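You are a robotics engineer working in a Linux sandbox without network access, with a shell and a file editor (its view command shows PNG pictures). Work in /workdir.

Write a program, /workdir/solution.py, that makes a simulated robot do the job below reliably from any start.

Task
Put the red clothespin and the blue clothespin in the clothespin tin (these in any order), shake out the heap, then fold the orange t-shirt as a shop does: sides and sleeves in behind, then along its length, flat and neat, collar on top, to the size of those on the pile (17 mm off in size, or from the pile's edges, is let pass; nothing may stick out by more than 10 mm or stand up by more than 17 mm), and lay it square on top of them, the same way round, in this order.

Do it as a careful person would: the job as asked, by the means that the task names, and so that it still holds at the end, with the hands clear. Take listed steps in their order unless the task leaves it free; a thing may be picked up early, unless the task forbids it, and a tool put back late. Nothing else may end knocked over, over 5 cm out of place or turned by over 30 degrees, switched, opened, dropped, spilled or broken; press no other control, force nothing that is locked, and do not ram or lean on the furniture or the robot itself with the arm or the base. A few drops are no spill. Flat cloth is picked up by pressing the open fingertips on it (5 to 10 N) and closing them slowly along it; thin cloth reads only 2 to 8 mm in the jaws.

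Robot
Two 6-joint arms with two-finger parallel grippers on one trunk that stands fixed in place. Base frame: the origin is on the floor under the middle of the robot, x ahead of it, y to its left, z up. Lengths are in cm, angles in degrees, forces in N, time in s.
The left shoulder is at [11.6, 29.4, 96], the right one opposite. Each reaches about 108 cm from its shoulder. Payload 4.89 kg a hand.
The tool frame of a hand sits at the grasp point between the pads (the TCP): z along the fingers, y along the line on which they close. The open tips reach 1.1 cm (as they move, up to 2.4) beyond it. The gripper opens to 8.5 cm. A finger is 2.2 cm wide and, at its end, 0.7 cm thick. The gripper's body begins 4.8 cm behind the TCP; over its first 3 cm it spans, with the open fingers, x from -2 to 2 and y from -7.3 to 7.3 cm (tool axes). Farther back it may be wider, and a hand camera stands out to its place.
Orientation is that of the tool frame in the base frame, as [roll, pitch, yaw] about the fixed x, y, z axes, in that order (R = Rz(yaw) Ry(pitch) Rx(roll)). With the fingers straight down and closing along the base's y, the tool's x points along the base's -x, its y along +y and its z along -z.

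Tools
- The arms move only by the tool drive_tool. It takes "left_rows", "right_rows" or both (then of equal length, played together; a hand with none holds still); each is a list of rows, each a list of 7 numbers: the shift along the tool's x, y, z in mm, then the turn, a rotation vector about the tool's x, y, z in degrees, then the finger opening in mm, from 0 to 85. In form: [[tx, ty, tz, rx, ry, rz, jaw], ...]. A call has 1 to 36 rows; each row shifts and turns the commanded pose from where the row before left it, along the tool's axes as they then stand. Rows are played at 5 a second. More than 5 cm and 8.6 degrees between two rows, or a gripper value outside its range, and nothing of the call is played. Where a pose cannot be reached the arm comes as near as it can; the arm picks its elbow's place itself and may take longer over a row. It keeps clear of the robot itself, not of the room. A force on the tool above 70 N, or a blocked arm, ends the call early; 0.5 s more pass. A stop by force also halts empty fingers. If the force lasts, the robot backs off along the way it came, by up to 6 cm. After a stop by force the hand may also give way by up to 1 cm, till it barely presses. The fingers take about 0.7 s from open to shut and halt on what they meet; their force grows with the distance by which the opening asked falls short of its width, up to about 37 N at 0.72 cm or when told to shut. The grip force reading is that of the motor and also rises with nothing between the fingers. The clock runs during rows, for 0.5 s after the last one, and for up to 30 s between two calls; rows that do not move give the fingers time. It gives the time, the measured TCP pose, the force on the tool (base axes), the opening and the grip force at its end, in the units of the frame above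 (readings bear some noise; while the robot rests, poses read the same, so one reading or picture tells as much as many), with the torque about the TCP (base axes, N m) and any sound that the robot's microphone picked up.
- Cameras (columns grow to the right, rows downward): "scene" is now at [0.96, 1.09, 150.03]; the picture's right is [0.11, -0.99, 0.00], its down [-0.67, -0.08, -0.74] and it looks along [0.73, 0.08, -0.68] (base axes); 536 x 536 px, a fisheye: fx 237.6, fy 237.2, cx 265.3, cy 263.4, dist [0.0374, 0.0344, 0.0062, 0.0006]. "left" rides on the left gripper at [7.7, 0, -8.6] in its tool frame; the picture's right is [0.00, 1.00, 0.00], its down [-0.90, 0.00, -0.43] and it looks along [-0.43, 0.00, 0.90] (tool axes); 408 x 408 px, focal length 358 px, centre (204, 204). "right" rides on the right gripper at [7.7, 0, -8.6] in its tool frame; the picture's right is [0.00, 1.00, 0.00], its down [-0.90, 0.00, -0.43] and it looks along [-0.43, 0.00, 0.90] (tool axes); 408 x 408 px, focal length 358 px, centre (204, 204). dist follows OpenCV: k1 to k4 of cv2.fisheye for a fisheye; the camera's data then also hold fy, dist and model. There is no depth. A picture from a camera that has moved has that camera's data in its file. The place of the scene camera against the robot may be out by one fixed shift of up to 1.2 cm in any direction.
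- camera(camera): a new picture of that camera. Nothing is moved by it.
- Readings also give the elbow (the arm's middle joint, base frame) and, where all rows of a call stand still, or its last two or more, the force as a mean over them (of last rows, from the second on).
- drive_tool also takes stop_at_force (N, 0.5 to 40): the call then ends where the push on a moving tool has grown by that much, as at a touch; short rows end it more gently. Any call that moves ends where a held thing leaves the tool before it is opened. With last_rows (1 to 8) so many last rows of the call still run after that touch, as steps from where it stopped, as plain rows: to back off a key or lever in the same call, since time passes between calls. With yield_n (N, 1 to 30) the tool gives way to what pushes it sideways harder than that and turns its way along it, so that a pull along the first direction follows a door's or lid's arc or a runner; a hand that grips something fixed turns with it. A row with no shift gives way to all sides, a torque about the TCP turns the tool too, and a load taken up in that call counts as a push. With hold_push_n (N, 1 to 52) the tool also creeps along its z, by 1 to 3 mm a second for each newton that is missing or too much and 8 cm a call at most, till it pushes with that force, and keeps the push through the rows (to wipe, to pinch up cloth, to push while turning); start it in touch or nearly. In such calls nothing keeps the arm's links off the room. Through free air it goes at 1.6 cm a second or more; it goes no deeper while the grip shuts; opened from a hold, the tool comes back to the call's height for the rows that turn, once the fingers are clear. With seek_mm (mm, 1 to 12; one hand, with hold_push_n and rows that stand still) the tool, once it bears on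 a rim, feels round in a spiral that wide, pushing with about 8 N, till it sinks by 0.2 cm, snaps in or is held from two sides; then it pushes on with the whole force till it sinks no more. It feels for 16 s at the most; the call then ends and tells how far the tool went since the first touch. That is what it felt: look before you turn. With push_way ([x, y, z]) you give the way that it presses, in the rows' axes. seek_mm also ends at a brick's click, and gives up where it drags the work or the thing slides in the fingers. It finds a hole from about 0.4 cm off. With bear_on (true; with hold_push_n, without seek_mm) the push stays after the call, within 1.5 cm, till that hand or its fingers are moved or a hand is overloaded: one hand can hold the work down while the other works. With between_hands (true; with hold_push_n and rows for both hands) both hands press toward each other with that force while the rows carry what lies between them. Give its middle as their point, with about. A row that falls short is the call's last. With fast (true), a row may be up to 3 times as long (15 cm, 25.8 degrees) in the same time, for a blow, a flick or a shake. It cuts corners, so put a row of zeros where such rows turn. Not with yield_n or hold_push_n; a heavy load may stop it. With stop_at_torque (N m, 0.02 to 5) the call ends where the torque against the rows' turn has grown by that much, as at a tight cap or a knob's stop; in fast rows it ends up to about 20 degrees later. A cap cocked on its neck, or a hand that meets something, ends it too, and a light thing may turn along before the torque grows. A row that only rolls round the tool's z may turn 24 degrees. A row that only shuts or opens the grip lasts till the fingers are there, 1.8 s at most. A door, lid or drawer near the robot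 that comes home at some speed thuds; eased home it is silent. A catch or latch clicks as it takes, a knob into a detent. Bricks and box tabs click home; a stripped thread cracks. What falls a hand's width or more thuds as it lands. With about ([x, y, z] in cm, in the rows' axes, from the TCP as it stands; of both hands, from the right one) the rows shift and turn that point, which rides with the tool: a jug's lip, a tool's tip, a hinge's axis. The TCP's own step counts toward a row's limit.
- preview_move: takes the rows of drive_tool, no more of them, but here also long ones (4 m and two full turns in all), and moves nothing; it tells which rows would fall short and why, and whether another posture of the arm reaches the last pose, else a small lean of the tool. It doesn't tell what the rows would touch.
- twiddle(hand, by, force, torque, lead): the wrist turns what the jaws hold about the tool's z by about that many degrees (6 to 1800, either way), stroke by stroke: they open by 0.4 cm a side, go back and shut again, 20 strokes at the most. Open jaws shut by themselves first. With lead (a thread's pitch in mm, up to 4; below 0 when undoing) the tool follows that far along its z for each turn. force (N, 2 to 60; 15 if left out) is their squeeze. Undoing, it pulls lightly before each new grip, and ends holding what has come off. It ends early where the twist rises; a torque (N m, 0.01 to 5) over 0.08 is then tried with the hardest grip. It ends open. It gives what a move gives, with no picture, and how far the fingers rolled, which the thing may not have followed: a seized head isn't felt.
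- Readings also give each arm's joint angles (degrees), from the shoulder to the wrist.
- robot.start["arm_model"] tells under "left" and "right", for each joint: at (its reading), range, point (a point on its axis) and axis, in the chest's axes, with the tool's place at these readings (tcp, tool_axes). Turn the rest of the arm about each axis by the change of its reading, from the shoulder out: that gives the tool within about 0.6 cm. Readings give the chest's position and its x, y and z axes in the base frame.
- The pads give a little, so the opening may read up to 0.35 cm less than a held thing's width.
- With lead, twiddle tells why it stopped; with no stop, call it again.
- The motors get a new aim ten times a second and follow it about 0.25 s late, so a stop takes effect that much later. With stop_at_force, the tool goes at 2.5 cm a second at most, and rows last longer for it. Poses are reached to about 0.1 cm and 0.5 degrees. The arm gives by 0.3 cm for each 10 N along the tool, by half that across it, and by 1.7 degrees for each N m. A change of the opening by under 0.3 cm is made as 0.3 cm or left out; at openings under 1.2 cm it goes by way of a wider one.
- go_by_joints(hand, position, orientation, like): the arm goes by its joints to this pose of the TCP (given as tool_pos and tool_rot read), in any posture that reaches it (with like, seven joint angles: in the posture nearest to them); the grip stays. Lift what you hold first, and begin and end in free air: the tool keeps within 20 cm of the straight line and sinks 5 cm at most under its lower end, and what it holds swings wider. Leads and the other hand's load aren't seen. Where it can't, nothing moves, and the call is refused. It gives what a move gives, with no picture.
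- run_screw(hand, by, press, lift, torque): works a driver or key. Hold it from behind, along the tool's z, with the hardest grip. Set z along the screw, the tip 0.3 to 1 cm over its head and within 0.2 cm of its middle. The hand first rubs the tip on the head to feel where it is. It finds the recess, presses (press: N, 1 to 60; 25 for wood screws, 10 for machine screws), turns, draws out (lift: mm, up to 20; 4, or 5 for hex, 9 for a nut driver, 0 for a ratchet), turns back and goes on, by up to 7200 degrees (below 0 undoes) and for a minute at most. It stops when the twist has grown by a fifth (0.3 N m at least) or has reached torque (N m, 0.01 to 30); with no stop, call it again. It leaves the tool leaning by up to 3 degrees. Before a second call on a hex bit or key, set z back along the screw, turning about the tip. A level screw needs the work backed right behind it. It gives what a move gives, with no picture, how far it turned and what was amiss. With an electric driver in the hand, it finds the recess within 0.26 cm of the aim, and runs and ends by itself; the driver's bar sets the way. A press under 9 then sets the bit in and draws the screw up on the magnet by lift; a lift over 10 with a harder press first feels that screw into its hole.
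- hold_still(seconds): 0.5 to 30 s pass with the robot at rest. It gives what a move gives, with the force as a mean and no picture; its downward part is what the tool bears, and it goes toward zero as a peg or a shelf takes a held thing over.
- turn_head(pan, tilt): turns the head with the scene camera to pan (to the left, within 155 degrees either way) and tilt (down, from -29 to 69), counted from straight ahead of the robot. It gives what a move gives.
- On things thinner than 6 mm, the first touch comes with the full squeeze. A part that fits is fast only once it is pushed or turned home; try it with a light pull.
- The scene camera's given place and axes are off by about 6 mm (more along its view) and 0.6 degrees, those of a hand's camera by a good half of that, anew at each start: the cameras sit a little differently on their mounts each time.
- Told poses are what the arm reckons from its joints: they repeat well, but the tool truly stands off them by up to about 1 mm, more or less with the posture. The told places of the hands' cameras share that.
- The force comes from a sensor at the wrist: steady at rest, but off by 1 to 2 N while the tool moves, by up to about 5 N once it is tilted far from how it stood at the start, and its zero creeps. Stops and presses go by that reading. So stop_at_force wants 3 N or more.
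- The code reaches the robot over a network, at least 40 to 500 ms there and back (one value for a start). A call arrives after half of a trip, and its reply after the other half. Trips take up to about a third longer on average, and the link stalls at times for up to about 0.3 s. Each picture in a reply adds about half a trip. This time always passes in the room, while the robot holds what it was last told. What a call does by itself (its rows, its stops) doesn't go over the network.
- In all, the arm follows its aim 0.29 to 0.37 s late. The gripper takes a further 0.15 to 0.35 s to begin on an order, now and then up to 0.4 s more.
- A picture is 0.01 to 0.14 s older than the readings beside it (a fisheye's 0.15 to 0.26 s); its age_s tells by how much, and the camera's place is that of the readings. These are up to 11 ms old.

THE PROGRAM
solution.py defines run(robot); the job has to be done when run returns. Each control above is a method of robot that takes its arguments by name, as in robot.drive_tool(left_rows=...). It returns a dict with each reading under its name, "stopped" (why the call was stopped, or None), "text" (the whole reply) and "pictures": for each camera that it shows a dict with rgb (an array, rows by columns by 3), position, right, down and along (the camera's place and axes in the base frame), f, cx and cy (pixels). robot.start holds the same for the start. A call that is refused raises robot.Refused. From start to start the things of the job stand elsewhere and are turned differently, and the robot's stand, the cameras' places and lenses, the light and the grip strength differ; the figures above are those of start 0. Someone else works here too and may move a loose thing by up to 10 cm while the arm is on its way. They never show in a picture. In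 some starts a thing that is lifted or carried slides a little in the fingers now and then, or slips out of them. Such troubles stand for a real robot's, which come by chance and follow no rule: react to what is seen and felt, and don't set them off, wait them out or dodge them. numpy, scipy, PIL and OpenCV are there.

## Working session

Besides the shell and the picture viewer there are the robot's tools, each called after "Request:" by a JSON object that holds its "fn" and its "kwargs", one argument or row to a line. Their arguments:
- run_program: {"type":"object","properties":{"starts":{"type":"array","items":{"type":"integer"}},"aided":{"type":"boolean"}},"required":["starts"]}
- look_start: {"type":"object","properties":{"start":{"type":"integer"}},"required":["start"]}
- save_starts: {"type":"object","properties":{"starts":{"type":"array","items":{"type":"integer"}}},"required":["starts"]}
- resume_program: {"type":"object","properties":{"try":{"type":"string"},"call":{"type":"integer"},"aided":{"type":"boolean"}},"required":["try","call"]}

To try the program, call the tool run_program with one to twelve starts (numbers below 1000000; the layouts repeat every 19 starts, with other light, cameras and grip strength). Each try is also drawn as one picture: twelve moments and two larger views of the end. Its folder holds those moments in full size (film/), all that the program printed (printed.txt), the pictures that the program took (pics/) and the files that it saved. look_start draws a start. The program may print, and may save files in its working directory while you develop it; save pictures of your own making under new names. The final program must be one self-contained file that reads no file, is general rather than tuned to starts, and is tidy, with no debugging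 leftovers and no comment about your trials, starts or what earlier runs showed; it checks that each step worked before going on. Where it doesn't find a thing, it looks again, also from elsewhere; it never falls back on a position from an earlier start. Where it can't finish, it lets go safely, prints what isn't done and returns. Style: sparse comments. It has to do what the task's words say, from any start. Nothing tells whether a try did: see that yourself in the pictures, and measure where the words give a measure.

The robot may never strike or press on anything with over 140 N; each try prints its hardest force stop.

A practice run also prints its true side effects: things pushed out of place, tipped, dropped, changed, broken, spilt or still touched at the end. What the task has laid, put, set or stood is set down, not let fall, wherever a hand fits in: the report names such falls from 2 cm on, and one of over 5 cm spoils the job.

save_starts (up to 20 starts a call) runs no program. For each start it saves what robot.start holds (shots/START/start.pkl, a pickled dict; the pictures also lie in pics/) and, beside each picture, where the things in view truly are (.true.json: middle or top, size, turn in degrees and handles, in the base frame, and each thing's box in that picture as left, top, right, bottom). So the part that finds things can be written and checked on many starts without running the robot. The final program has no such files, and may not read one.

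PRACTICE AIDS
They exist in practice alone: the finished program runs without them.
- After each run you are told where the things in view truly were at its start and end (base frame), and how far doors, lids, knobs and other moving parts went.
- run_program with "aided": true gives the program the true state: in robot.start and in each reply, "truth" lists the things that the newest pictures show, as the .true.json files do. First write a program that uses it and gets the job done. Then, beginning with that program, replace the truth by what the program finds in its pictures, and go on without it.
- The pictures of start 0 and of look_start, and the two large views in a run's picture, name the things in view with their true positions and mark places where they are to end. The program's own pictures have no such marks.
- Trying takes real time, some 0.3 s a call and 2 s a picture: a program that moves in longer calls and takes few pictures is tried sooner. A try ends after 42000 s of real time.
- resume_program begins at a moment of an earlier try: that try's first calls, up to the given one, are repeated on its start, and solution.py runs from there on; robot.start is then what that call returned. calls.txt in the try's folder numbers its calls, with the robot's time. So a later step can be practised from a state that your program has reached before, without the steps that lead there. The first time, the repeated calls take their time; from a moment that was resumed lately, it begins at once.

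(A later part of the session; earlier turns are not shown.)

View /tmp/o.png

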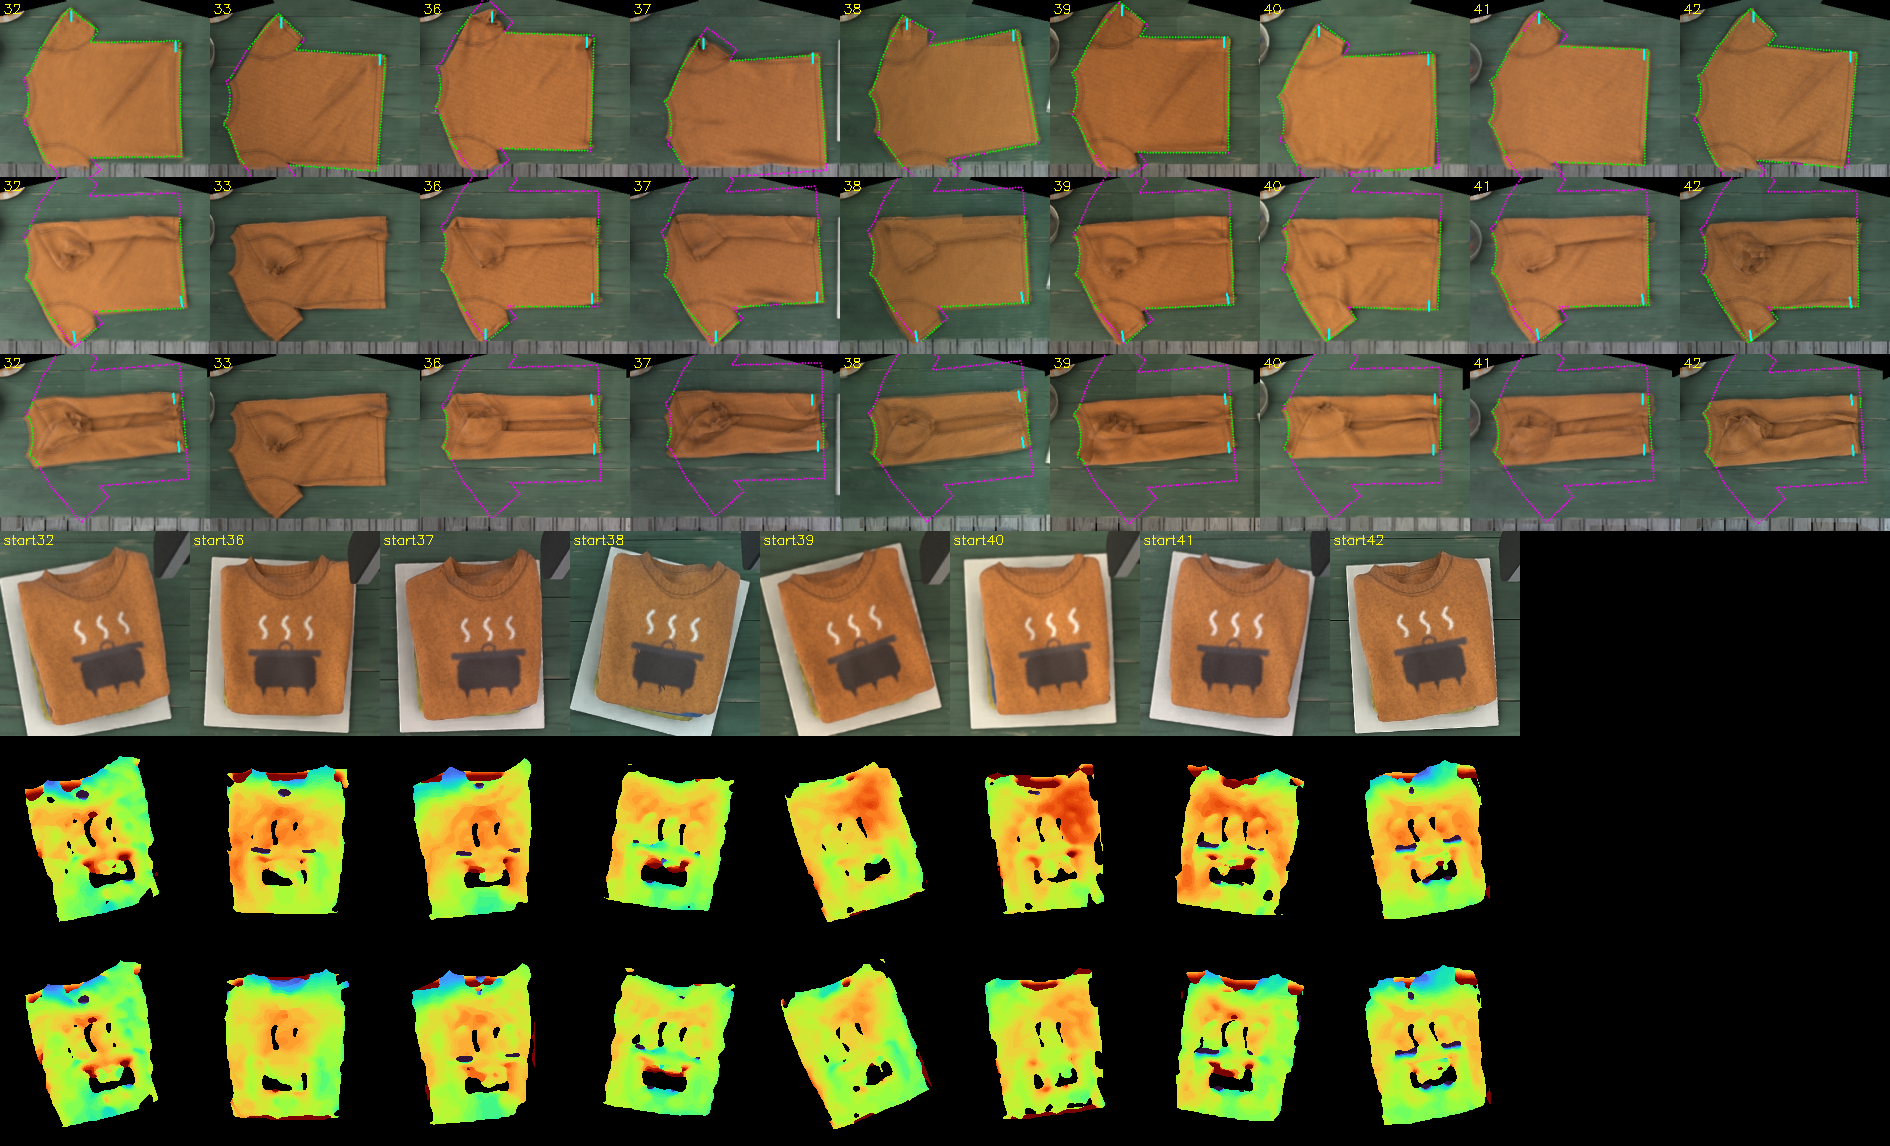

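```bash
cd /workdir/dev; wc -l src/*; cat src/00_core.py
```

```text
  412 src/00_core.py
   52 src/05_calib.py
  157 src/10_pins.py
  174 src/20_sight.py
  210 src/30_hands.py
  355 src/40_unfold.py
  143 src/50_fold.py
  237 src/60_stack.py
   37 src/70_run.py
 1777 total
import contextlib
import copy
import itertools

import cv2
import numpy as np
from scipy import ndimage, optimize, spatial, stats
from scipy.spatial.transform import Rotation
import time, pickle  #dbg
T0 = time.time()  #dbg
V = {}  #dbg

HANDS = ("left", "right")
OTHER = {"left": "right", "right": "left"}
SIDE = {"left": 1.0, "right": -1.0}
TABLE_Z = 74.0
TABLE = (58.0, 126.0, -59.0, 59.0)
TIP = 2.4
GIVE = 0.03
UP = np.array([0.0, 0.0, 1.0])


class Trouble(Exception):
    """A step could not be carried out."""


def unit(v):
    v = np.asarray(v, float)
    return v / (np.linalg.norm(v, axis=-1, keepdims=True) + 1e-12)


def heading(v):
    return float(np.degrees(np.arctan2(v[1], v[0])))


def way(angle):
    return np.array([np.cos(np.radians(angle)), np.sin(np.radians(angle))])


def wrap(angle, period=360.0):
    return (angle + period / 2) % period - period / 2


def above(xy, height=0.0):
    return np.array([xy[0], xy[1], TABLE_Z + height])


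def turn(axis, angle):
    return Rotation.from_rotvec(unit(axis) * np.radians(angle)).as_matrix()


def fingers_down(yaw=0.0, lean=0.0, toward=None):
    """Tool axes; at yaw 0 the jaws close along y. The tips lean toward the given heading."""
    x, y = way(yaw if toward is None else toward)
    return turn([y, -x, 0], lean) @ turn(UP, yaw) @ np.diag([-1.0, 1.0, -1.0])


def attitude(rot):
    """Lean (a level rotation vector) and yaw of tool axes, in degrees."""
    lean = unit(np.cross(-UP, rot[:, 2])) * np.arccos(np.clip(-rot[2, 2], -1, 1))
    upright = Rotation.from_rotvec(-lean).as_matrix() @ rot
    return np.array([*np.degrees(lean[:2]), wrap(heading(-upright[:, 0]) + 10) - 10])


def blend(first, second, share):
    """Tool axes in between; the yaw never passes through half a turn, where the wrist ends."""
    x, y, yaw = (1 - share) * attitude(first) + share * attitude(second)
    return Rotation.from_rotvec([x, y, 0], degrees=True).as_matrix() @ fingers_down(yaw)


def angle_between(first, second):
    return np.degrees(np.arccos(np.clip((np.trace(first.T @ second) - 1) / 2, -1, 1)))


class Arm:
    """Kinematics of one arm, from the robot's own model."""

    def __init__(self, model, chest):
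        self.used = [i for i, axis in enumerate(model["axis"]) if np.any(axis)]
        self.zero = np.radians(np.array(model["at"])[self.used])
        self.limits = np.radians(np.array(model["range"])[self.used])
        self.points = np.array(model["point"])[self.used] + chest
        self.axes = unit(np.array(model["axis"])[self.used])
        self.tcp = np.array(model["tcp"]) + chest
        self.tool = Rotation.from_matrix(np.array(model["tool_axes"]).T).as_matrix()
        self.foot, self.yaw = self.points[0, :2], attitude(self.tool)[2]

    def forward(self, q):
        rot, shift, points, axes = np.eye(3), np.zeros(3), [], []
        steps = Rotation.from_rotvec(self.axes * (q - self.zero)[:, None]).as_matrix()
        for point, axis, step in zip(self.points, self.axes, steps):
            points.append(rot @ point + shift)
            axes.append(rot @ axis)
            shift = shift + rot @ (point - step @ point)
            rot = rot @ step
        return rot @ self.tcp + shift, rot @ self.tool, np.array(points), np.array(axes)

    def solve(self, tcp, rot):
        q = self.zero + np.r_[np.zeros(5), 0.7 * self.axes[5, 2] * np.radians(attitude(rot)[2] - self.yaw)]
        for _ in range(40):
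            here, axes_now, points, axes = self.forward(q)
            miss = np.r_[tcp - here, 30 * Rotation.from_matrix(rot @ axes_now.T).as_rotvec()]
            if np.abs(miss).max() < 0.05:
                return q
            jac = np.vstack([np.cross(axes, here - points).T, 30 * axes.T])
            step = np.linalg.solve(jac.T @ jac + np.eye(6), jac.T @ miss)
            q = np.clip(q + step * min(1.0, 0.35 / np.abs(step).max()), *self.limits.T)
        return None

    def balls(self, tip, rot):
        """Spheres (x, y, z, radius) that cover the arm at this pose; None if it is out of reach or meets the table."""
        q = self.solve(tip - TIP * rot[:, 2], rot)
        if q is None or q[2] < np.radians(14):
            return None
        tcp, _, (_, shoulder, elbow, wrist, bend, flange), axes = self.forward(q)
        along = rot[:, 2]
        upper = elbow + axes[1] * ((shoulder - elbow) @ axes[1])
        links = ((shoulder, upper, 6), (upper, elbow, 9), (elbow, wrist, 4.8), (wrist, bend, 6),
                 (bend + 0.3 * (bend - flange), flange, 6), (flange - 4 * along, tcp - 9 * along, 5),
                 (tcp - 9 * along, tcp + rot @ [7.7, 0, -9.5], 3.2), (tcp + rot @ [0, -4, -6], tcp + rot @ [0, 4, -6], 2.5),
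                 (tcp - 5 * along, tcp, 2.5))
        shares = np.linspace(0, 1, 9)[:, None]
        balls = np.vstack([np.c_[start + shares * (end - start), np.full(9, radius)] for start, end, radius in links])
        x, _, z, radius = balls[:-18].T
        return None if np.any((z - radius < TABLE_Z + 0.5) & (x + radius > TABLE[0])) else balls

    def reaches(self, tip, rot):
        return self.balls(tip, rot) is not None


def gap(first, second):
    """Clearance between two sets of spheres."""
    if first is None or second is None:
        return -np.inf
    return (np.linalg.norm(first[:, None, :3] - second[:, :3], axis=-1) - first[:, 3:] - second[:, 3]).min()


class Picture:
    """One camera picture with its geometry."""

    def __init__(self, data, tool=None, opening=None):
        self.rgb = np.ascontiguousarray(data["rgb"], np.uint8)
        self.place = np.array(data["position"], float)
        self.axes = np.array([data["right"], data["down"], data["along"]], float).T
        self.focal = np.array([data["f"], data.get("fy", data["f"])], float)
        self.centre = np.array([data["cx"], data["cy"]], float) - 0.5
        self.dist = data["dist"] if data.get("model") == "fisheye" else None
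        self.clear = np.ones(self.rgb.shape[:2], np.uint8)
        if tool is not None:
            self.hide_fingers(*tool, opening)

    def hide_fingers(self, tip, rot, opening):
        end, gap = 0.3 - 1.3 * (opening / 8.5) ** 2.8, opening / 2
        pad = ((1.4, gap - 0.4, end), (1.4, gap + 1.2, end), (1.4, gap - 0.4, -6), (1.7, gap + 2.0, end - 3), (1.9, gap + 2.2, -6))
        knuckle = ((2.2, gap + 1.0, end - 4), (2.2, gap + 3.0, end - 4), (2.2, gap + 5.0, -6.2), (2.2, gap + 1.0, -6.2))
        for side in (1, -1):
            for part in (pad, knuckle):
                corners = np.array([(x * half, side * y, z) for x in (1, -1) for half, y, z in part])
                hull = cv2.convexHull(self.project(tip + corners @ rot.T).astype(np.int32))
                cv2.fillConvexPoly(self.clear, hull, 0)

    def project(self, points):
        local = (np.asarray(points, float) - self.place) @ self.axes
        flat, depth = local[..., :2], local[..., 2:]
        if self.dist is None:
            return self.centre + self.focal * flat / np.maximum(depth, 0.5)
        radius = np.linalg.norm(flat, axis=-1, keepdims=True) + 1e-9
        angle = np.arctan2(radius, depth)
        bent = angle * (1 + sum(k * angle ** (2 * i + 2) for i, k in enumerate(self.dist)))
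        return self.centre + self.focal * flat * bent / radius

    def rays(self, pixels):
        flat = (np.asarray(pixels, float) - self.centre) / self.focal
        if self.dist is None:
            return unit(np.concatenate([flat, np.ones_like(flat[..., :1])], -1)) @ self.axes.T
        bent = np.linalg.norm(flat, axis=-1, keepdims=True) + 1e-9
        angle = bent.copy()
        for _ in range(12):
            angle = bent / (1 + sum(k * angle ** (2 * i + 2) for i, k in enumerate(self.dist)))
        return np.concatenate([flat / bent * np.sin(angle), np.cos(angle)], -1) @ self.axes.T

    def on_plane(self, pixels, height=0.0):
        rays = self.rays(pixels)
        return (self.place + rays * (TABLE_Z + height - self.place[2]) / rays[..., 2:])[..., :2]


class Grid:
    """A map of the table seen from above: rows run along -x, columns along -y."""

    def __init__(self, box=TABLE, cell=0.2):
        self.corner, self.cell = np.array([box[1], box[3]], float), cell
        self.shape = (int((box[1] - box[0]) / cell), int((box[3] - box[2]) / cell))
        self.xy = self.place(np.stack(np.indices(self.shape), -1))

    def place(self, cells):
        return self.corner - np.asarray(cells, float) * self.cell

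    def cells(self, xy):
        return (self.corner - np.asarray(xy, float)) / self.cell

    def read(self, layer, xy):
        return ndimage.map_coordinates(layer, np.moveaxis(self.cells(np.atleast_2d(xy)), -1, 0), order=1, mode="nearest")

    def view(self, picture, height=0.0):
        """The picture laid on a level plane, and where it shows that plane."""
        points = np.dstack([self.xy, np.full(self.shape, TABLE_Z + height)])
        u, v = np.moveaxis(picture.project(points).astype(np.float32), -1, 0)
        rgb = cv2.remap(picture.rgb.astype(np.float32), u, v, cv2.INTER_LINEAR, borderMode=cv2.BORDER_REPLICATE)
        return rgb, cv2.remap(picture.clear, u, v, cv2.INTER_NEAREST) > 0


def blurred(layer, radius):
    return cv2.GaussianBlur(layer, (0, 0), radius)


def tints(rgb):
    """Redness and blueness (log ratios to green), and brightness."""
    logs = np.log(np.asarray(rgb, np.float32) + 4)
    return logs[..., 0] - logs[..., 1], logs[..., 2] - logs[..., 1], np.max(rgb, -1)


def blobs(mask, least=1):
    count, labels, stats, _ = cv2.connectedComponentsWithStats(mask.astype(np.uint8))
    order = sorted(range(1, count), key=lambda i: -stats[i, cv2.CC_STAT_AREA])
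    return [labels == i for i in order if stats[i, cv2.CC_STAT_AREA] >= least]


def disc(radius):
    return cv2.getStructuringElement(cv2.MORPH_ELLIPSE, (2 * int(radius) + 1,) * 2)


def morph(mask, operation, radius):
    return cv2.morphologyEx(mask.astype(np.uint8), operation, disc(radius)) > 0


class Rig:
    """Moves the hands by fingertip poses in the base frame, and takes pictures."""

    def __init__(self, robot):
        self.robot, self.now = robot, robot.start
        chest = np.array(self.now["chest position"], float)
        model = self.now.get("arm_model") or DEV_MODEL  #dbg
        self.arms = {h: Arm(model[h], chest) for h in HANDS}  #dbg
        #rel self.arms = {h: Arm(self.now["arm_model"][h], chest) for h in HANDS}
        self.jaw = {h: min(85.0, 10 * self.width(h)) for h in HANDS}
        self.mount = {h: np.zeros(6) for h in HANDS}
        self.shots, self.truth = 0, {}  #dbg
        for h in HANDS:  #dbg
            if self.now[h + "_finger_force"] > 8: self.jaw[h] = 0.0  #dbg

    def pose(self, hand):
        rot = Rotation.from_euler("xyz", self.now[hand + "_tool_rot"], degrees=True).as_matrix()
        return np.array(self.now[hand + "_tool_pos"], float) + TIP * rot[:, 2], rot

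    def tip(self, hand):
        return self.pose(hand)[0]

    def width(self, hand):
        return float(self.now[hand + "_grip_width"])

    def force(self, hand):
        return np.array(self.now[hand + "_contact_force"], float)

    def holds(self, hand):
        return self.jaw[hand] < 4 and self.width(hand) > 0.05

    def give(self, hand):
        """How far the commanded pose lies beyond a hand that presses on the table."""
        push = self.force(hand)[2]
        pressing = push > 2 and self.tip(hand)[2] < TABLE_Z + 8
        return -UP * min(push * GIVE, 0.45) * pressing

    def play(self, tracks, **options):
        """Plays one (tip, axes, jaw) per row and hand; tells why it stopped, if it did."""
        for first in range(0, len(next(iter(tracks.values()))), 36):
            rows = {}
            for hand, track in tracks.items():
                tip, rot = self.pose(hand)
                tip = tip + self.give(hand)
                rows[hand + "_rows"] = []
                for new_tip, new_rot, jaw in track[first:first + 36]:
                    shift = rot.T @ (new_tip - tip - TIP * (new_rot[:, 2] - rot[:, 2]))
                    twist = Rotation.from_matrix(rot.T @ new_rot).as_rotvec(degrees=True)
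                    rows[hand + "_rows"].append([float(v) for v in (*10 * shift, *twist, np.clip(jaw, 0, 85))])
                    tip, rot, self.jaw[hand] = new_tip, new_rot, jaw
            self.now = self.robot.drive_tool(**rows, **options)
            for hand in tracks: self.say("  drive%d %s" % (len(rows[hand + "_rows"]), options or ""), hand)  #dbg
            if self.now["stopped"]: print("  stopped:", self.now["stopped"])  #dbg
            extra = [l for l in self.now["text"].split("\n") if l and not l.startswith(("t:", "left_", "right_", "left joints", "right joints", "chest", "head", "truth", "stopped"))]  #dbg
            if extra: print("  text:", extra)  #dbg
            if self.now["stopped"] or "out of reach" in self.now["text"]:
                return self.now["stopped"] or "out of reach"
        return None

    def tracks(self, routes, step=4.5, swing=8.3, start=None):
        """Rows through the waypoints (tip, axes, jaw) of each hand; None keeps a value."""
        last = {h: (*(start[h] if start else self.pose(h)), self.jaw[h]) for h in routes}
        tracks = {h: [] for h in routes}
        for k in range(max(len(route) for route in routes.values())):
            goal, count = {}, 1
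            for hand, route in routes.items():
                given = [*(route[k] if k < len(route) else ()), None, None, None]
                goal[hand] = [old if new is None else np.array(new, float) for old, new in zip(last[hand], given)]
                change = attitude(goal[hand][1]) - attitude(last[hand][1])
                length = np.linalg.norm(goal[hand][0] - last[hand][0]) + TIP * np.radians(np.linalg.norm(change[:2]))
                count = max(count, int(np.ceil(max(length / step, np.linalg.norm(change) / swing))))
            while True:
                shares = np.linspace(0, 1, count + 1)
                rots = {h: [blend(last[h][1], goal[h][1], u) for u in shares] for h in routes}
                if all(angle_between(a, b) <= swing for h in routes for a, b in zip(rots[h], rots[h][1:])):
                    break
                count += 1
            for hand in routes:
                tip, (new_tip, _, jaw) = last[hand][0], goal[hand]
                tracks[hand] += [(tip + u * (new_tip - tip), rot, float(jaw)) for u, rot in zip(shares[1:], rots[hand][1:])]
            last = goal
        return tracks

    def clear(self, routes, start=None, margin=3.0):
        """Whether the arms can follow the routes and keep off each other. Arms not in start don't count."""
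        poses = dict(start or {h: self.pose(h) for h in HANDS})
        balls = {h: self.arms[h].balls(*pose) for h, pose in poses.items()}
        if len(balls) == 2 and not start:
            margin = min(margin, max(gap(*balls.values()), 0.5) - 0.5)
        tracks = self.tracks(routes, 7, 18, poses)
        for row in reversed(list(zip(*tracks.values()))):
            balls.update({h: self.arms[h].balls(tip, rot) for h, (tip, rot, _) in zip(tracks, row)})
            if any(balls[h] is None for h in tracks):
                return False
            if len(balls) == 2 and all(b is not None for b in balls.values()) and gap(*balls.values()) < margin:
                return False
        return True

    def rest(self, hand):
        return above((56, 44 * SIDE[hand]), 30), fingers_down(attitude(self.pose(hand)[1])[2])

    def lifted(self, hand, tip, rot):
        """A waypoint over a pose at the table, drawn in if the arm is at full stretch."""
        inward = unit(self.arms[hand].foot - tip[:2])
        places = [above(tip[:2] + back * inward, 8) for back in (0, 1, 2, 4, 7)]
        return next((place for place in places if self.arms[hand].reaches(place + [0.5, 0, 1], rot)), places[-1]), rot

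    def way_to(self, goals):
        """Routes through free air to the hands' goals; a hand without one makes way if need be."""
        rise = {h: [self.lifted(h, *self.pose(h))] for h in HANDS if self.tip(h)[2] < TABLE_Z + 6.5}
        rest = {h: self.rest(h) for h in HANDS}
        plans = [{h: [goals[h]] for h in goals}, {h: [goals.get(h, rest[h])] for h in HANDS}]
        plans.append({h: [(tip + np.r_[9 * unit(self.arms[h].foot - tip[:2]), 0], *more), goals[h]] for h, (tip, *more) in goals.items()})
        for first in HANDS:
            plans.append({h: [goals.get(h, rest[h])] if h == first else [(), goals.get(h, ())] for h in HANDS})
            plans.append({h: [rest[h]] * (1 if h == first else 2) + [goals.get(h, ())] for h in HANDS})
        for margin in (7.0, 2.5):
            for plan in plans:
                routes = {h: rise.get(h, [()] * bool(rise)) + plan.get(h, []) for h in HANDS if h in plan or h in rise}
                if self.clear(routes, margin=margin):
                    return routes
        raise Trouble("no clear way for the arms")

    def travel(self, goals):
        """Brings the hands to their goals; arms that got in each other's way draw apart and set out again."""
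        stopped = self.move(self.way_to(goals))
        if stopped and "other arm" in self.now["text"]:
            self.move({h: [(self.tip(h) + np.r_[7 * unit(self.arms[h].foot - self.tip(h)[:2] + (0, 80 * SIDE[h])), 2],)] for h in HANDS}, step=2)
            stopped = self.move(self.way_to(goals), step=3)
        if stopped:
            raise Trouble(stopped)

    def move(self, routes, step=4.5, swing=8.3, **options):
        return self.play(self.tracks(routes, step, swing), **options)

    def go(self, hand, tip=None, rot=None, jaw=None, **options):
        return self.move({hand: [(tip, rot, jaw)]}, **options)

    def set_jaws(self, hands, openings, **options):
        rows = [[0.0] * 6 + [float(jaw)] for jaw in openings]
        self.now = self.robot.drive_tool(**{h + "_rows": rows for h in hands}, **options)
        self.jaw.update({h: float(openings[-1]) for h in hands})
        for hand in hands: self.say("  jaws %s %s" % (list(openings), options or ""), hand)  #dbg
        if self.now["stopped"]: print("  stopped:", self.now["stopped"])  #dbg

    def look(self, camera):
        reply = self.robot.camera(camera=camera)
        data = reply["pictures"][camera]
        self.keep(camera, reply)  #dbg
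        if camera == "scene":
            return Picture(data)
        picture = remounted(Picture(data), self.mount[camera])
        picture.hide_fingers(*self.pose(camera), self.width(camera))
        return picture

    def keep(self, camera, reply):  #dbg
        things = reply.get("truth") or []  #dbg
        things = things.get("things") if isinstance(things, dict) else things  #dbg
        fresh = {t["name"]: t for t in things}  #dbg
        self.truth.update(fresh)  #dbg
        if "mesh" in fresh: self.shots += 1; return  #dbg
        with open("shot_%03d_%s.pkl" % (self.shots, camera), "wb") as f:  #dbg
            pickle.dump({"camera": camera, "data": reply["pictures"][camera], "truth": fresh, "mount": dict(self.mount), "now": {k: v for k, v in self.now.items() if k not in ("pictures", "arm_model")}}, f)  #dbg
        t = fresh.get("orange t-shirt")  #dbg
        print("  shot", self.shots, camera, t and (t["own_corners"], t["neck"], t["lies_open"], t["top_z"]))  #dbg
        self.shots += 1  #dbg

    def say(self, tag, hand):  #dbg
        print("[%.1f|%.0f]" % (self.now["t"], time.time() - T0), tag, hand, self.tip(hand).round(2).tolist(), self.now[hand + "_tool_rot"], "F", self.now[hand + "_contact_force"], "w", self.width(hand), self.now[hand + "_finger_force"], flush=True)  #dbg


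def remounted(picture, error):
    """The picture with its camera shifted and turned, in the camera's own axes."""
    moved = copy.copy(picture)
    moved.place = picture.place + picture.axes @ error[:3]
    moved.axes = picture.axes @ Rotation.from_rotvec(error[3:]).as_matrix()
    return moved
```

```bash
cd /workdir/dev; cat src/60_stack.py src/70_run.py; cat e6.py
```

```text
BOARD = np.array([28.0, 24.0])
EDGE_LIMIT = 1.6
ROUNDING = 0.7  # the pile's round edges make it look this much smaller
SAG = np.array([1.6, 0.5])  # a packet grows by this much when it is hung from its fold
LAYING_Y = -17.0
TAKE_OPENING = 36.0
TAKE_LEAN = 22.0
BITE = 1.8
IN_VIEW = np.array([-9.0, 0.0, 24.0])


def look_down(hands, xy):
    """A picture from the right hand's camera over a place on the pile, as steep as the arm allows."""
    for lean in range(-24, 25, 6):
        rot = fingers_down(0, lean)
        tip = above(xy + (2, 0), PILE_HEIGHT) - rot @ IN_VIEW
        if hands.arms["right"].reaches(tip + [1, 0, 1], rot):
            break
    hands.travel({"right": (tip, rot, 85), "left": hands.rest("left")})
    return hands.look("right")


def see_pile(hands, middle=None):
    """The pose (middle, heading to the collar) and size of the pile's top shirt, from right above it."""
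    for _ in range(4):
        if middle is None:
            pose, length, _ = search(hands, find_pile, "pile", ["right"])
            middle = placed((length / 2, 0), pose)
        found, aimed, middle = find_pile(look_down(hands, middle)), middle, None
        if found is not None:
            pose, length, width = found
            middle = placed((length / 2, 0), pose)
            if np.linalg.norm(middle - aimed) < 3 and 14 < width < length < 30:
                print("PILE", middle.round(2), round(pose[2], 1), round(length, 1), round(width, 1), hands.truth.get("folded blue t-shirt"))  #dbg
                return np.r_[middle, pose[2]], np.array([length, width]) + ROUNDING
    raise Trouble("the pile is not where it seemed")


def push_board(hands, board, goal):
    """Slides the pile's board to a pose, with two fingertips at the edge that faces away from it."""
    shift = local(goal[:2], board)
    ahead = np.sign(shift) * (np.abs(shift) == np.abs(shift).max())
    contact = np.clip(-shift * abs(ahead @ BOARD) / 2 / (ahead @ shift), -7, 7) * (ahead == 0) - ahead * (BOARD / 2 + 1.1)
    twist = np.clip(wrap(goal[2] - board[2]), -ahead @ shift, ahead @ shift)
    start, end = placed(contact - 1.6 * ahead, board), placed(contact, np.r_[goal[:2], board[2] + twist])
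    yaw = wrap(board[2] + heading(ahead))
    yaw = yaw if abs(yaw) < MAX_YAW - 15 else wrap(yaw + 180)
    lean = max((lean_of(hands.leaning("right", above(xy), yaw)[1]) @ way(yaw) for xy in (start, end)), key=abs)
    rots = [fingers_down(yaw + turned, lean) for turned in (0, twist)]
    level = heel(rots[0])[2] - 0.35
    hands.travel({"right": (above(start, 10), rots[0], 60), "left": hands.rest("left")})
    hands.go("right", above(start, level), step=0.5, stop_at_force=6)
    if hands.tip("right")[2] < TABLE_Z + level + 0.45:
        hands.go("right", above(placed(contact, board), level), step=1)
        hands.go("right", above(end, level), rots[1], step=1.5)
    back = hands.tip("right")[:2] - 2 * unit(end - start)
    hands.move({"right": [(above(back, 1),), (above(back, 12),)]})


def carried(hold, middle, facing, pitch, droop=0.0):
    """Poses of both hands, moved as one with the fold that they hold.

    The tips pitch toward where the packet's face looks. With droop the fold's ends sink, which keeps the sides shut.
    """
    poses = {}
    for hand, (tip, rot) in hold.items():
        lean = Rotation.from_rotvec([-SIDE[hand] * droop * V.get("roll", 12), -pitch, 0], degrees=True).as_matrix()
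        poses[hand] = (middle + turn(UP, facing) @ turn([0, -1, 0], pitch) @ tip, turn(UP, facing) @ lean @ turn(UP, SIDE[hand] * droop * V.get("curl", 10)) @ rot)
    return poses


def laying_route(poses, packet, long, pile, pitch):
    """Waypoints from the hold on the packet's fold to over the pile, and on until it lies there."""
    fold = np.mean([local(tip[:2], packet)[0] for tip, _ in poses.values()])
    facing, start = packet[2] - 180, placed((long / 2 - 4, np.clip(packet[0] - 81.5, 0, 3)), packet)
    back = turn(UP, -facing)
    hold = {h: (back @ (tip - above(placed((fold, 0), packet), 0.8)), back @ rot) for h, (tip, rot) in poses.items()}
    end, over = placed((BITE - long / 2, 0), pile), placed((long / 2 - 2.5 + V.get("beyond", 3.0), 0), pile)
    low, high = PILE_HEIGHT + 1.8, PILE_HEIGHT + long - BITE - V.get("sink", 1.5)
    steps = [carried(hold, above(placed((fold + 1, 0), packet), 4), facing, 0), carried(hold, above(start, long - 5), facing + 4, TAKE_LEAN, 1)]
    for share in (0.35, 0.7, 1):
        middle = above(start + share * (over - start), high + V.get("swing", 4.4))
        steps.append(carried(hold, middle, facing + share * (pile[2] - facing), TAKE_LEAN + np.sqrt(share) * pitch, 1))
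    for ahead, up in ((1, 1), (0.7, 0.8), (0.3, 0.45), (0.05, 0.15), (0, 0)):
        middle = above(end + ahead * (over - end), low + up * (high - low))
        steps.append(carried(hold, middle, pile[2], TAKE_LEAN + pitch + 8 * (1 - up), min(V.get("droop", 0.2) + 1.5 * up, 1)))
    return {h: [step[h] for step in steps] for h in HANDS}


def plan_take(hands, packet, long, wide, pile):
    """Poses from which the outer fingers slide along the table into the packet's fold, and a pitch to carry it at."""
    half = wide / 2 - V.get("within", 3.6)
    for skew, apart, left in itertools.product((0, 6, 12), range(26, 47, 4), range(6, -19, -3)):
        poses = {}
        for hand, splay in zip(HANDS, (left, apart - left)):
            rot = turn(UP, packet[2] - 180) @ turn([0, 1, 0], TAKE_LEAN - SIDE[hand] * skew) @ fingers_down(-90 * SIDE[hand], splay)
            level = heel(rot)[2] / 2 + abs(rot[2, 1]) * (TAKE_OPENING / 20 + 0.7) - 0.1
            poses[hand] = (above(placed((TAKE_OPENING / 20 - 0.8, -SIDE[hand] * half), packet), level) + heel(rot) / 2, rot)
        if hands.clear({h: [(tip + (0.3, 0, -0.5),), hands.lifted(h, tip, rot)] for h, (tip, rot) in poses.items()}, poses, 2.8):
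            for pitch in (52, 44, 58):
                if hands.clear(laying_route(poses, packet, long, pile, pitch), poses, 2.3):
                    print("TAKE", skew, apart, left, pitch, half)  #dbg
                    return poses, pitch
            if V.get("why"): print("route", skew, apart, left)  #dbg
    raise Trouble("the folded t-shirt is out of reach")


def lay_on_pile(hands, packet, long, wide, pile):
    """Lets the packet hang from its fold, and draws it onto the pile collar first, so that it turns face up."""
    poses, pitch = plan_take(hands, packet, long, wide, pile)
    inward = way(packet[2])
    V["peek"] = True  #dbg
    hands.pinch(poses, TAKE_OPENING, both(0.3 * inward), still=both(inward), thickness=11)
    V["peek"] = False  #dbg
    routes = laying_route({h: hands.pose(h) for h in HANDS}, packet, long, pile, pitch)
    print("LAY", {h: [(p.round(1).tolist(), lean_of(r).round().tolist(), round(yaw_of(r))) for p, r in routes[h]] for h in HANDS})  #dbg
    hands.carry({h: routes[h][:5] for h in HANDS}, step=4)
    hands.look("scene"); hands.look("left"); hands.look("right")  #dbg
    hands.carry({h: routes[h][5:] for h in HANDS}, step=2.5)
    hands.look("scene"); hands.look("left"); hands.look("right")  #dbg
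    away = [(0, 0.1), (0, 0.3), (0, 0.5), (4.5, 0.8), (7, 5)]
    hands.move({h: [(hands.tip(h) + np.r_[-run * way(pile[2]), rise], None, 10 * hands.width(h) + 14) for run, rise in away] for h in HANDS}, step=2)


def pat_flat(hands, pile):
    """Presses the t-shirt down gently with open fingers, from the collar to the fold."""
    plans = [hands.plan_pinch({"right": (placed((along, 0), pile), pile[2] + 90)}) for along in (6.5, 1, -5)]
    poses = [plan["right"] for plan in plans if plan]
    route = [(tip + (PILE_HEIGHT + z) * UP, rot, 80) for tip, rot in poses for z in (7, 6, 2.5, 1.5, 1.2, 1.2, 6)]
    hands.travel({"right": route[0], "left": hands.rest("left")})
    hands.move({"right": route})


def corners(pose, length, width):
    return placed([(u * length / 2, v * width / 2) for u in (-1, 1) for v in (1, -1)], pose)


class Stack:
    """The t-shirt on the pile, seen from two places."""

    def __init__(self, hands, near):
        self.pictures = [look_down(hands, near[:2] + (0, aside)) for aside in (4, -4)]
        self.sight = Sight(self.pictures, PILE_HEIGHT + 1.8)
        self.fold, *self.size = squared(self.sight.edge, near[2])
        self.pose = np.r_[placed((self.size[0] / 2, 0), self.fold), self.fold[2]]
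        self.truth = hands.truth.get("orange t-shirt")  #dbg
        show(hands, self.sight, None, (), "stack %.1f x %.1f" % tuple(self.size))  #dbg

    def sticks_out(self):
        """How far cloth shows beyond the sides, or beyond the collar, whose place is told by the print."""
        along, across = local(self.sight.edge, self.fold).T
        lines = {side: side_line(self.sight.edge, self.fold, side, 2, self.size[0] - 4) for side in (1, -1)}
        collar = np.median(local(self.sight.ink, self.fold)[:, 0]) + COLLAR[0] - PRINT[0]
        return max(along.max() - collar, *(np.max(side * (across - np.polyval(line, along))) for side, line in lines.items()))

    def fault(self, pile, size):
        """What is wrong with it, or None."""
        misses = local(corners(self.pose, *self.size), pile) - corners(np.zeros(3), *size)
        print("STACK", np.round(self.size, 1), size.round(1), local(self.pose[:2], pile).round(1), round(self.pose[2] - pile[2], 1), misses.round(1).tolist(), "out %.1f hump %.1f" % (self.sticks_out(), hump(self.pictures, self.sight, PILE_HEIGHT + np.arange(1, 6, 0.15))), self.truth)  #dbg
        if not face_up(self.sight, np.r_[placed((self.size[0] - COLLAR[0], 0), self.fold), self.fold[2]]):
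            return "the t-shirt does not lie collar up"
        if np.abs(self.size - size).max() > SIZE_LIMIT:
            return "the t-shirt is not folded to size"
        if np.abs(misses).max() > EDGE_LIMIT:
            return "the t-shirt does not lie square on the pile"
        if self.sticks_out() > 1.0 or hump(self.pictures, self.sight, PILE_HEIGHT + np.arange(1, 6, 0.15)) > 1.7:
            return "the t-shirt does not lie flat and neat"
        return None


def slide_pile(hands, pile, goal, leeway, find):
    """Pushes the pile on its board until `find` sees it at the goal; gives its pose there."""
    for _ in range(5):
        if np.abs(pile - goal)[:2].max() < leeway:
            return pile
        push_board(hands, pile, goal)
        pile = find(goal)
    raise Trouble("the pile's board does not slide into place")


def draw_near(hands, pile):
    """Slides the pile to where both hands reach over it; gives its pose there."""
    angle = min(pile[2], 14)
    goal = np.array([np.clip(pile[0] - (LAYING_Y - pile[1]) * np.tan(np.radians(pile[2] + angle) / 2), 76, 82.5), LAYING_Y, angle])
    return slide_pile(hands, pile, goal, 2.5, lambda near: see_pile(hands, near[:2])[0])


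def clear_pile(hands, pile):
    """Takes the t-shirt off the pile's board, if it lies there, and lays it on the table."""
    for _ in range(4):
        sight = hands.survey(pile[:2], level=PILE_HEIGHT)
        if not np.all(np.abs(local(sight.points, pile)) < BOARD / 2, axis=1).any():
            return
        poses = hands.plan_pinch({"left": (inset(sight, placed((4, 2), pile), 3), pile[2] + 90)})
        if poses is None:
            break
        tip, rot = poses["left"]
        hands.travel({"left": (tip + 12 * UP, rot, 40), "right": hands.rest("right")})
        hands.go("left", tip, step=0.4, stop_at_force=4)
        hands.close_on_cloth(["left"], 40, lifts=(1.5, 4.5))
        if hands.holds("left"):
            lay_in_line(hands, "left")
    raise Trouble("the t-shirt does not come off the pile")


def stack(hands, packet, wide, home, size):
    """Lays the folded t-shirt on the pile and slides the pile back to where it stood.

    A shirt that does not lie right is taken off again while there is time to fold it anew.
    """
    pile = home = see_pile(hands, home[:2])[0]
    try:
        pile = draw_near(hands, home)
        lay_on_pile(hands, packet, size[0], wide, pile)
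        V.get("before", lambda *_: 0)(hands, pile, size)  #dbg
        pat_flat(hands, pile)
        V.get("after", lambda *_: 0)(hands, pile, size)  #dbg
        laid = Stack(hands, pile)
        fault = laid.fault(pile, size)
        if fault and time_left(hands):
            raise Trouble(fault)
    except (Trouble, hands.robot.Refused):
        with contextlib.suppress(Trouble):
            lay_down(hands)
            clear_pile(hands, pile)
        slide_pile(hands, see_pile(hands, pile[:2])[0], home, 1.2, lambda near: see_pile(hands, near[:2])[0])
        raise

    def beneath(near):
        shirt = Stack(hands, near).pose
        return np.r_[placed(local(pile[:2], laid.pose), shirt), shirt[2] + pile[2] - laid.pose[2]]

    slide_pile(hands, pile, home, 1.2, beneath)
    if fault:
        raise Trouble(fault)


PATIENCE = 800.0


def time_left(hands):
    if time.time() - T0 > V.get("retry_wall", 1e9): return False  #dbg
    return hands.now["t"] < PATIENCE


def fold_and_stack(hands):
    """Shakes the t-shirt out, folds it and lays it on the pile; begins anew where a step goes wrong."""
    home, size = see_pile(hands)
    for attempts_left in range(7, -1, -1):
        try:
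            angle = fold_sides(hands, *shake_out(hands), size[1])
            return stack(hands, *fold_length(hands, angle, *(size - SAG)), home, size)
        except (Trouble, hands.robot.Refused) as trouble:
            if not attempts_left or not time_left(hands):
                raise
            print("Beginning the t-shirt anew:", trouble)
            lay_down(hands)


def run(robot):
    hands = Hands(robot)
    undone = ["putting the clothespins in the tin", "folding the t-shirt onto the pile"]
    try:
        calibrate(hands)
        for step in (stow_pins, fold_and_stack):
            step(hands)
            undone.pop(0)
    except (Trouble, robot.Refused) as trouble:
        print(f"Not done: {' and '.join(undone)} ({trouble})")
    with contextlib.suppress(Trouble, robot.Refused):
        lay_down(hands)
        hands.travel({h: (*hands.rest(h), 85) for h in HANDS})


VARIANTS = [
    dict(), dict(rise=-0.7), dict(beyond=1.5), dict(sidepat=1), dict(hem_tilt=14), dict(within=3.0),
    dict(cleartest=1), dict(rise=-0.7, sidepat=1), dict(within=3.0, sidepat=1), dict(hem_tilt=14, cleartest=1), dict(beyond=1.5, cleartest=1), dict()]


def report(h, pile, size):
    print("REPORT", Stack(h, pile).fault(pile, size))


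def after(h, pile, size):
    if V.get("sidepat") or V.get("cleartest"):
        report(h, pile, size)
    if V.get("sidepat"):
        poses = [h.plan_pinch({"right": (placed(uv, pile), pile[2], 90)})["right"] for uv in ((2, 7), (-3, 7), (-3, -7), (2, -7))]
        route = [(tip + (PILE_HEIGHT + z) * UP, rot, 80) for tip, rot in poses for z in (7, 6, 2.5, 1.5, 1.2, 1.2, 6)]
        h.travel({"right": route[0], "left": h.rest("left")})
        h.move({"right": route})
    if V.get("cleartest"):
        V["retry_wall"] = 0
        raise Trouble("clear test")


whole_job = run


def experiment(robot, k):
    V.update(dict(wall=6500, retry_wall=4500, rounds=12, before=report, after=after)); V.update(VARIANTS[(k - 12) % 19 % 12]); print(V)
    whole_job(robot)
```

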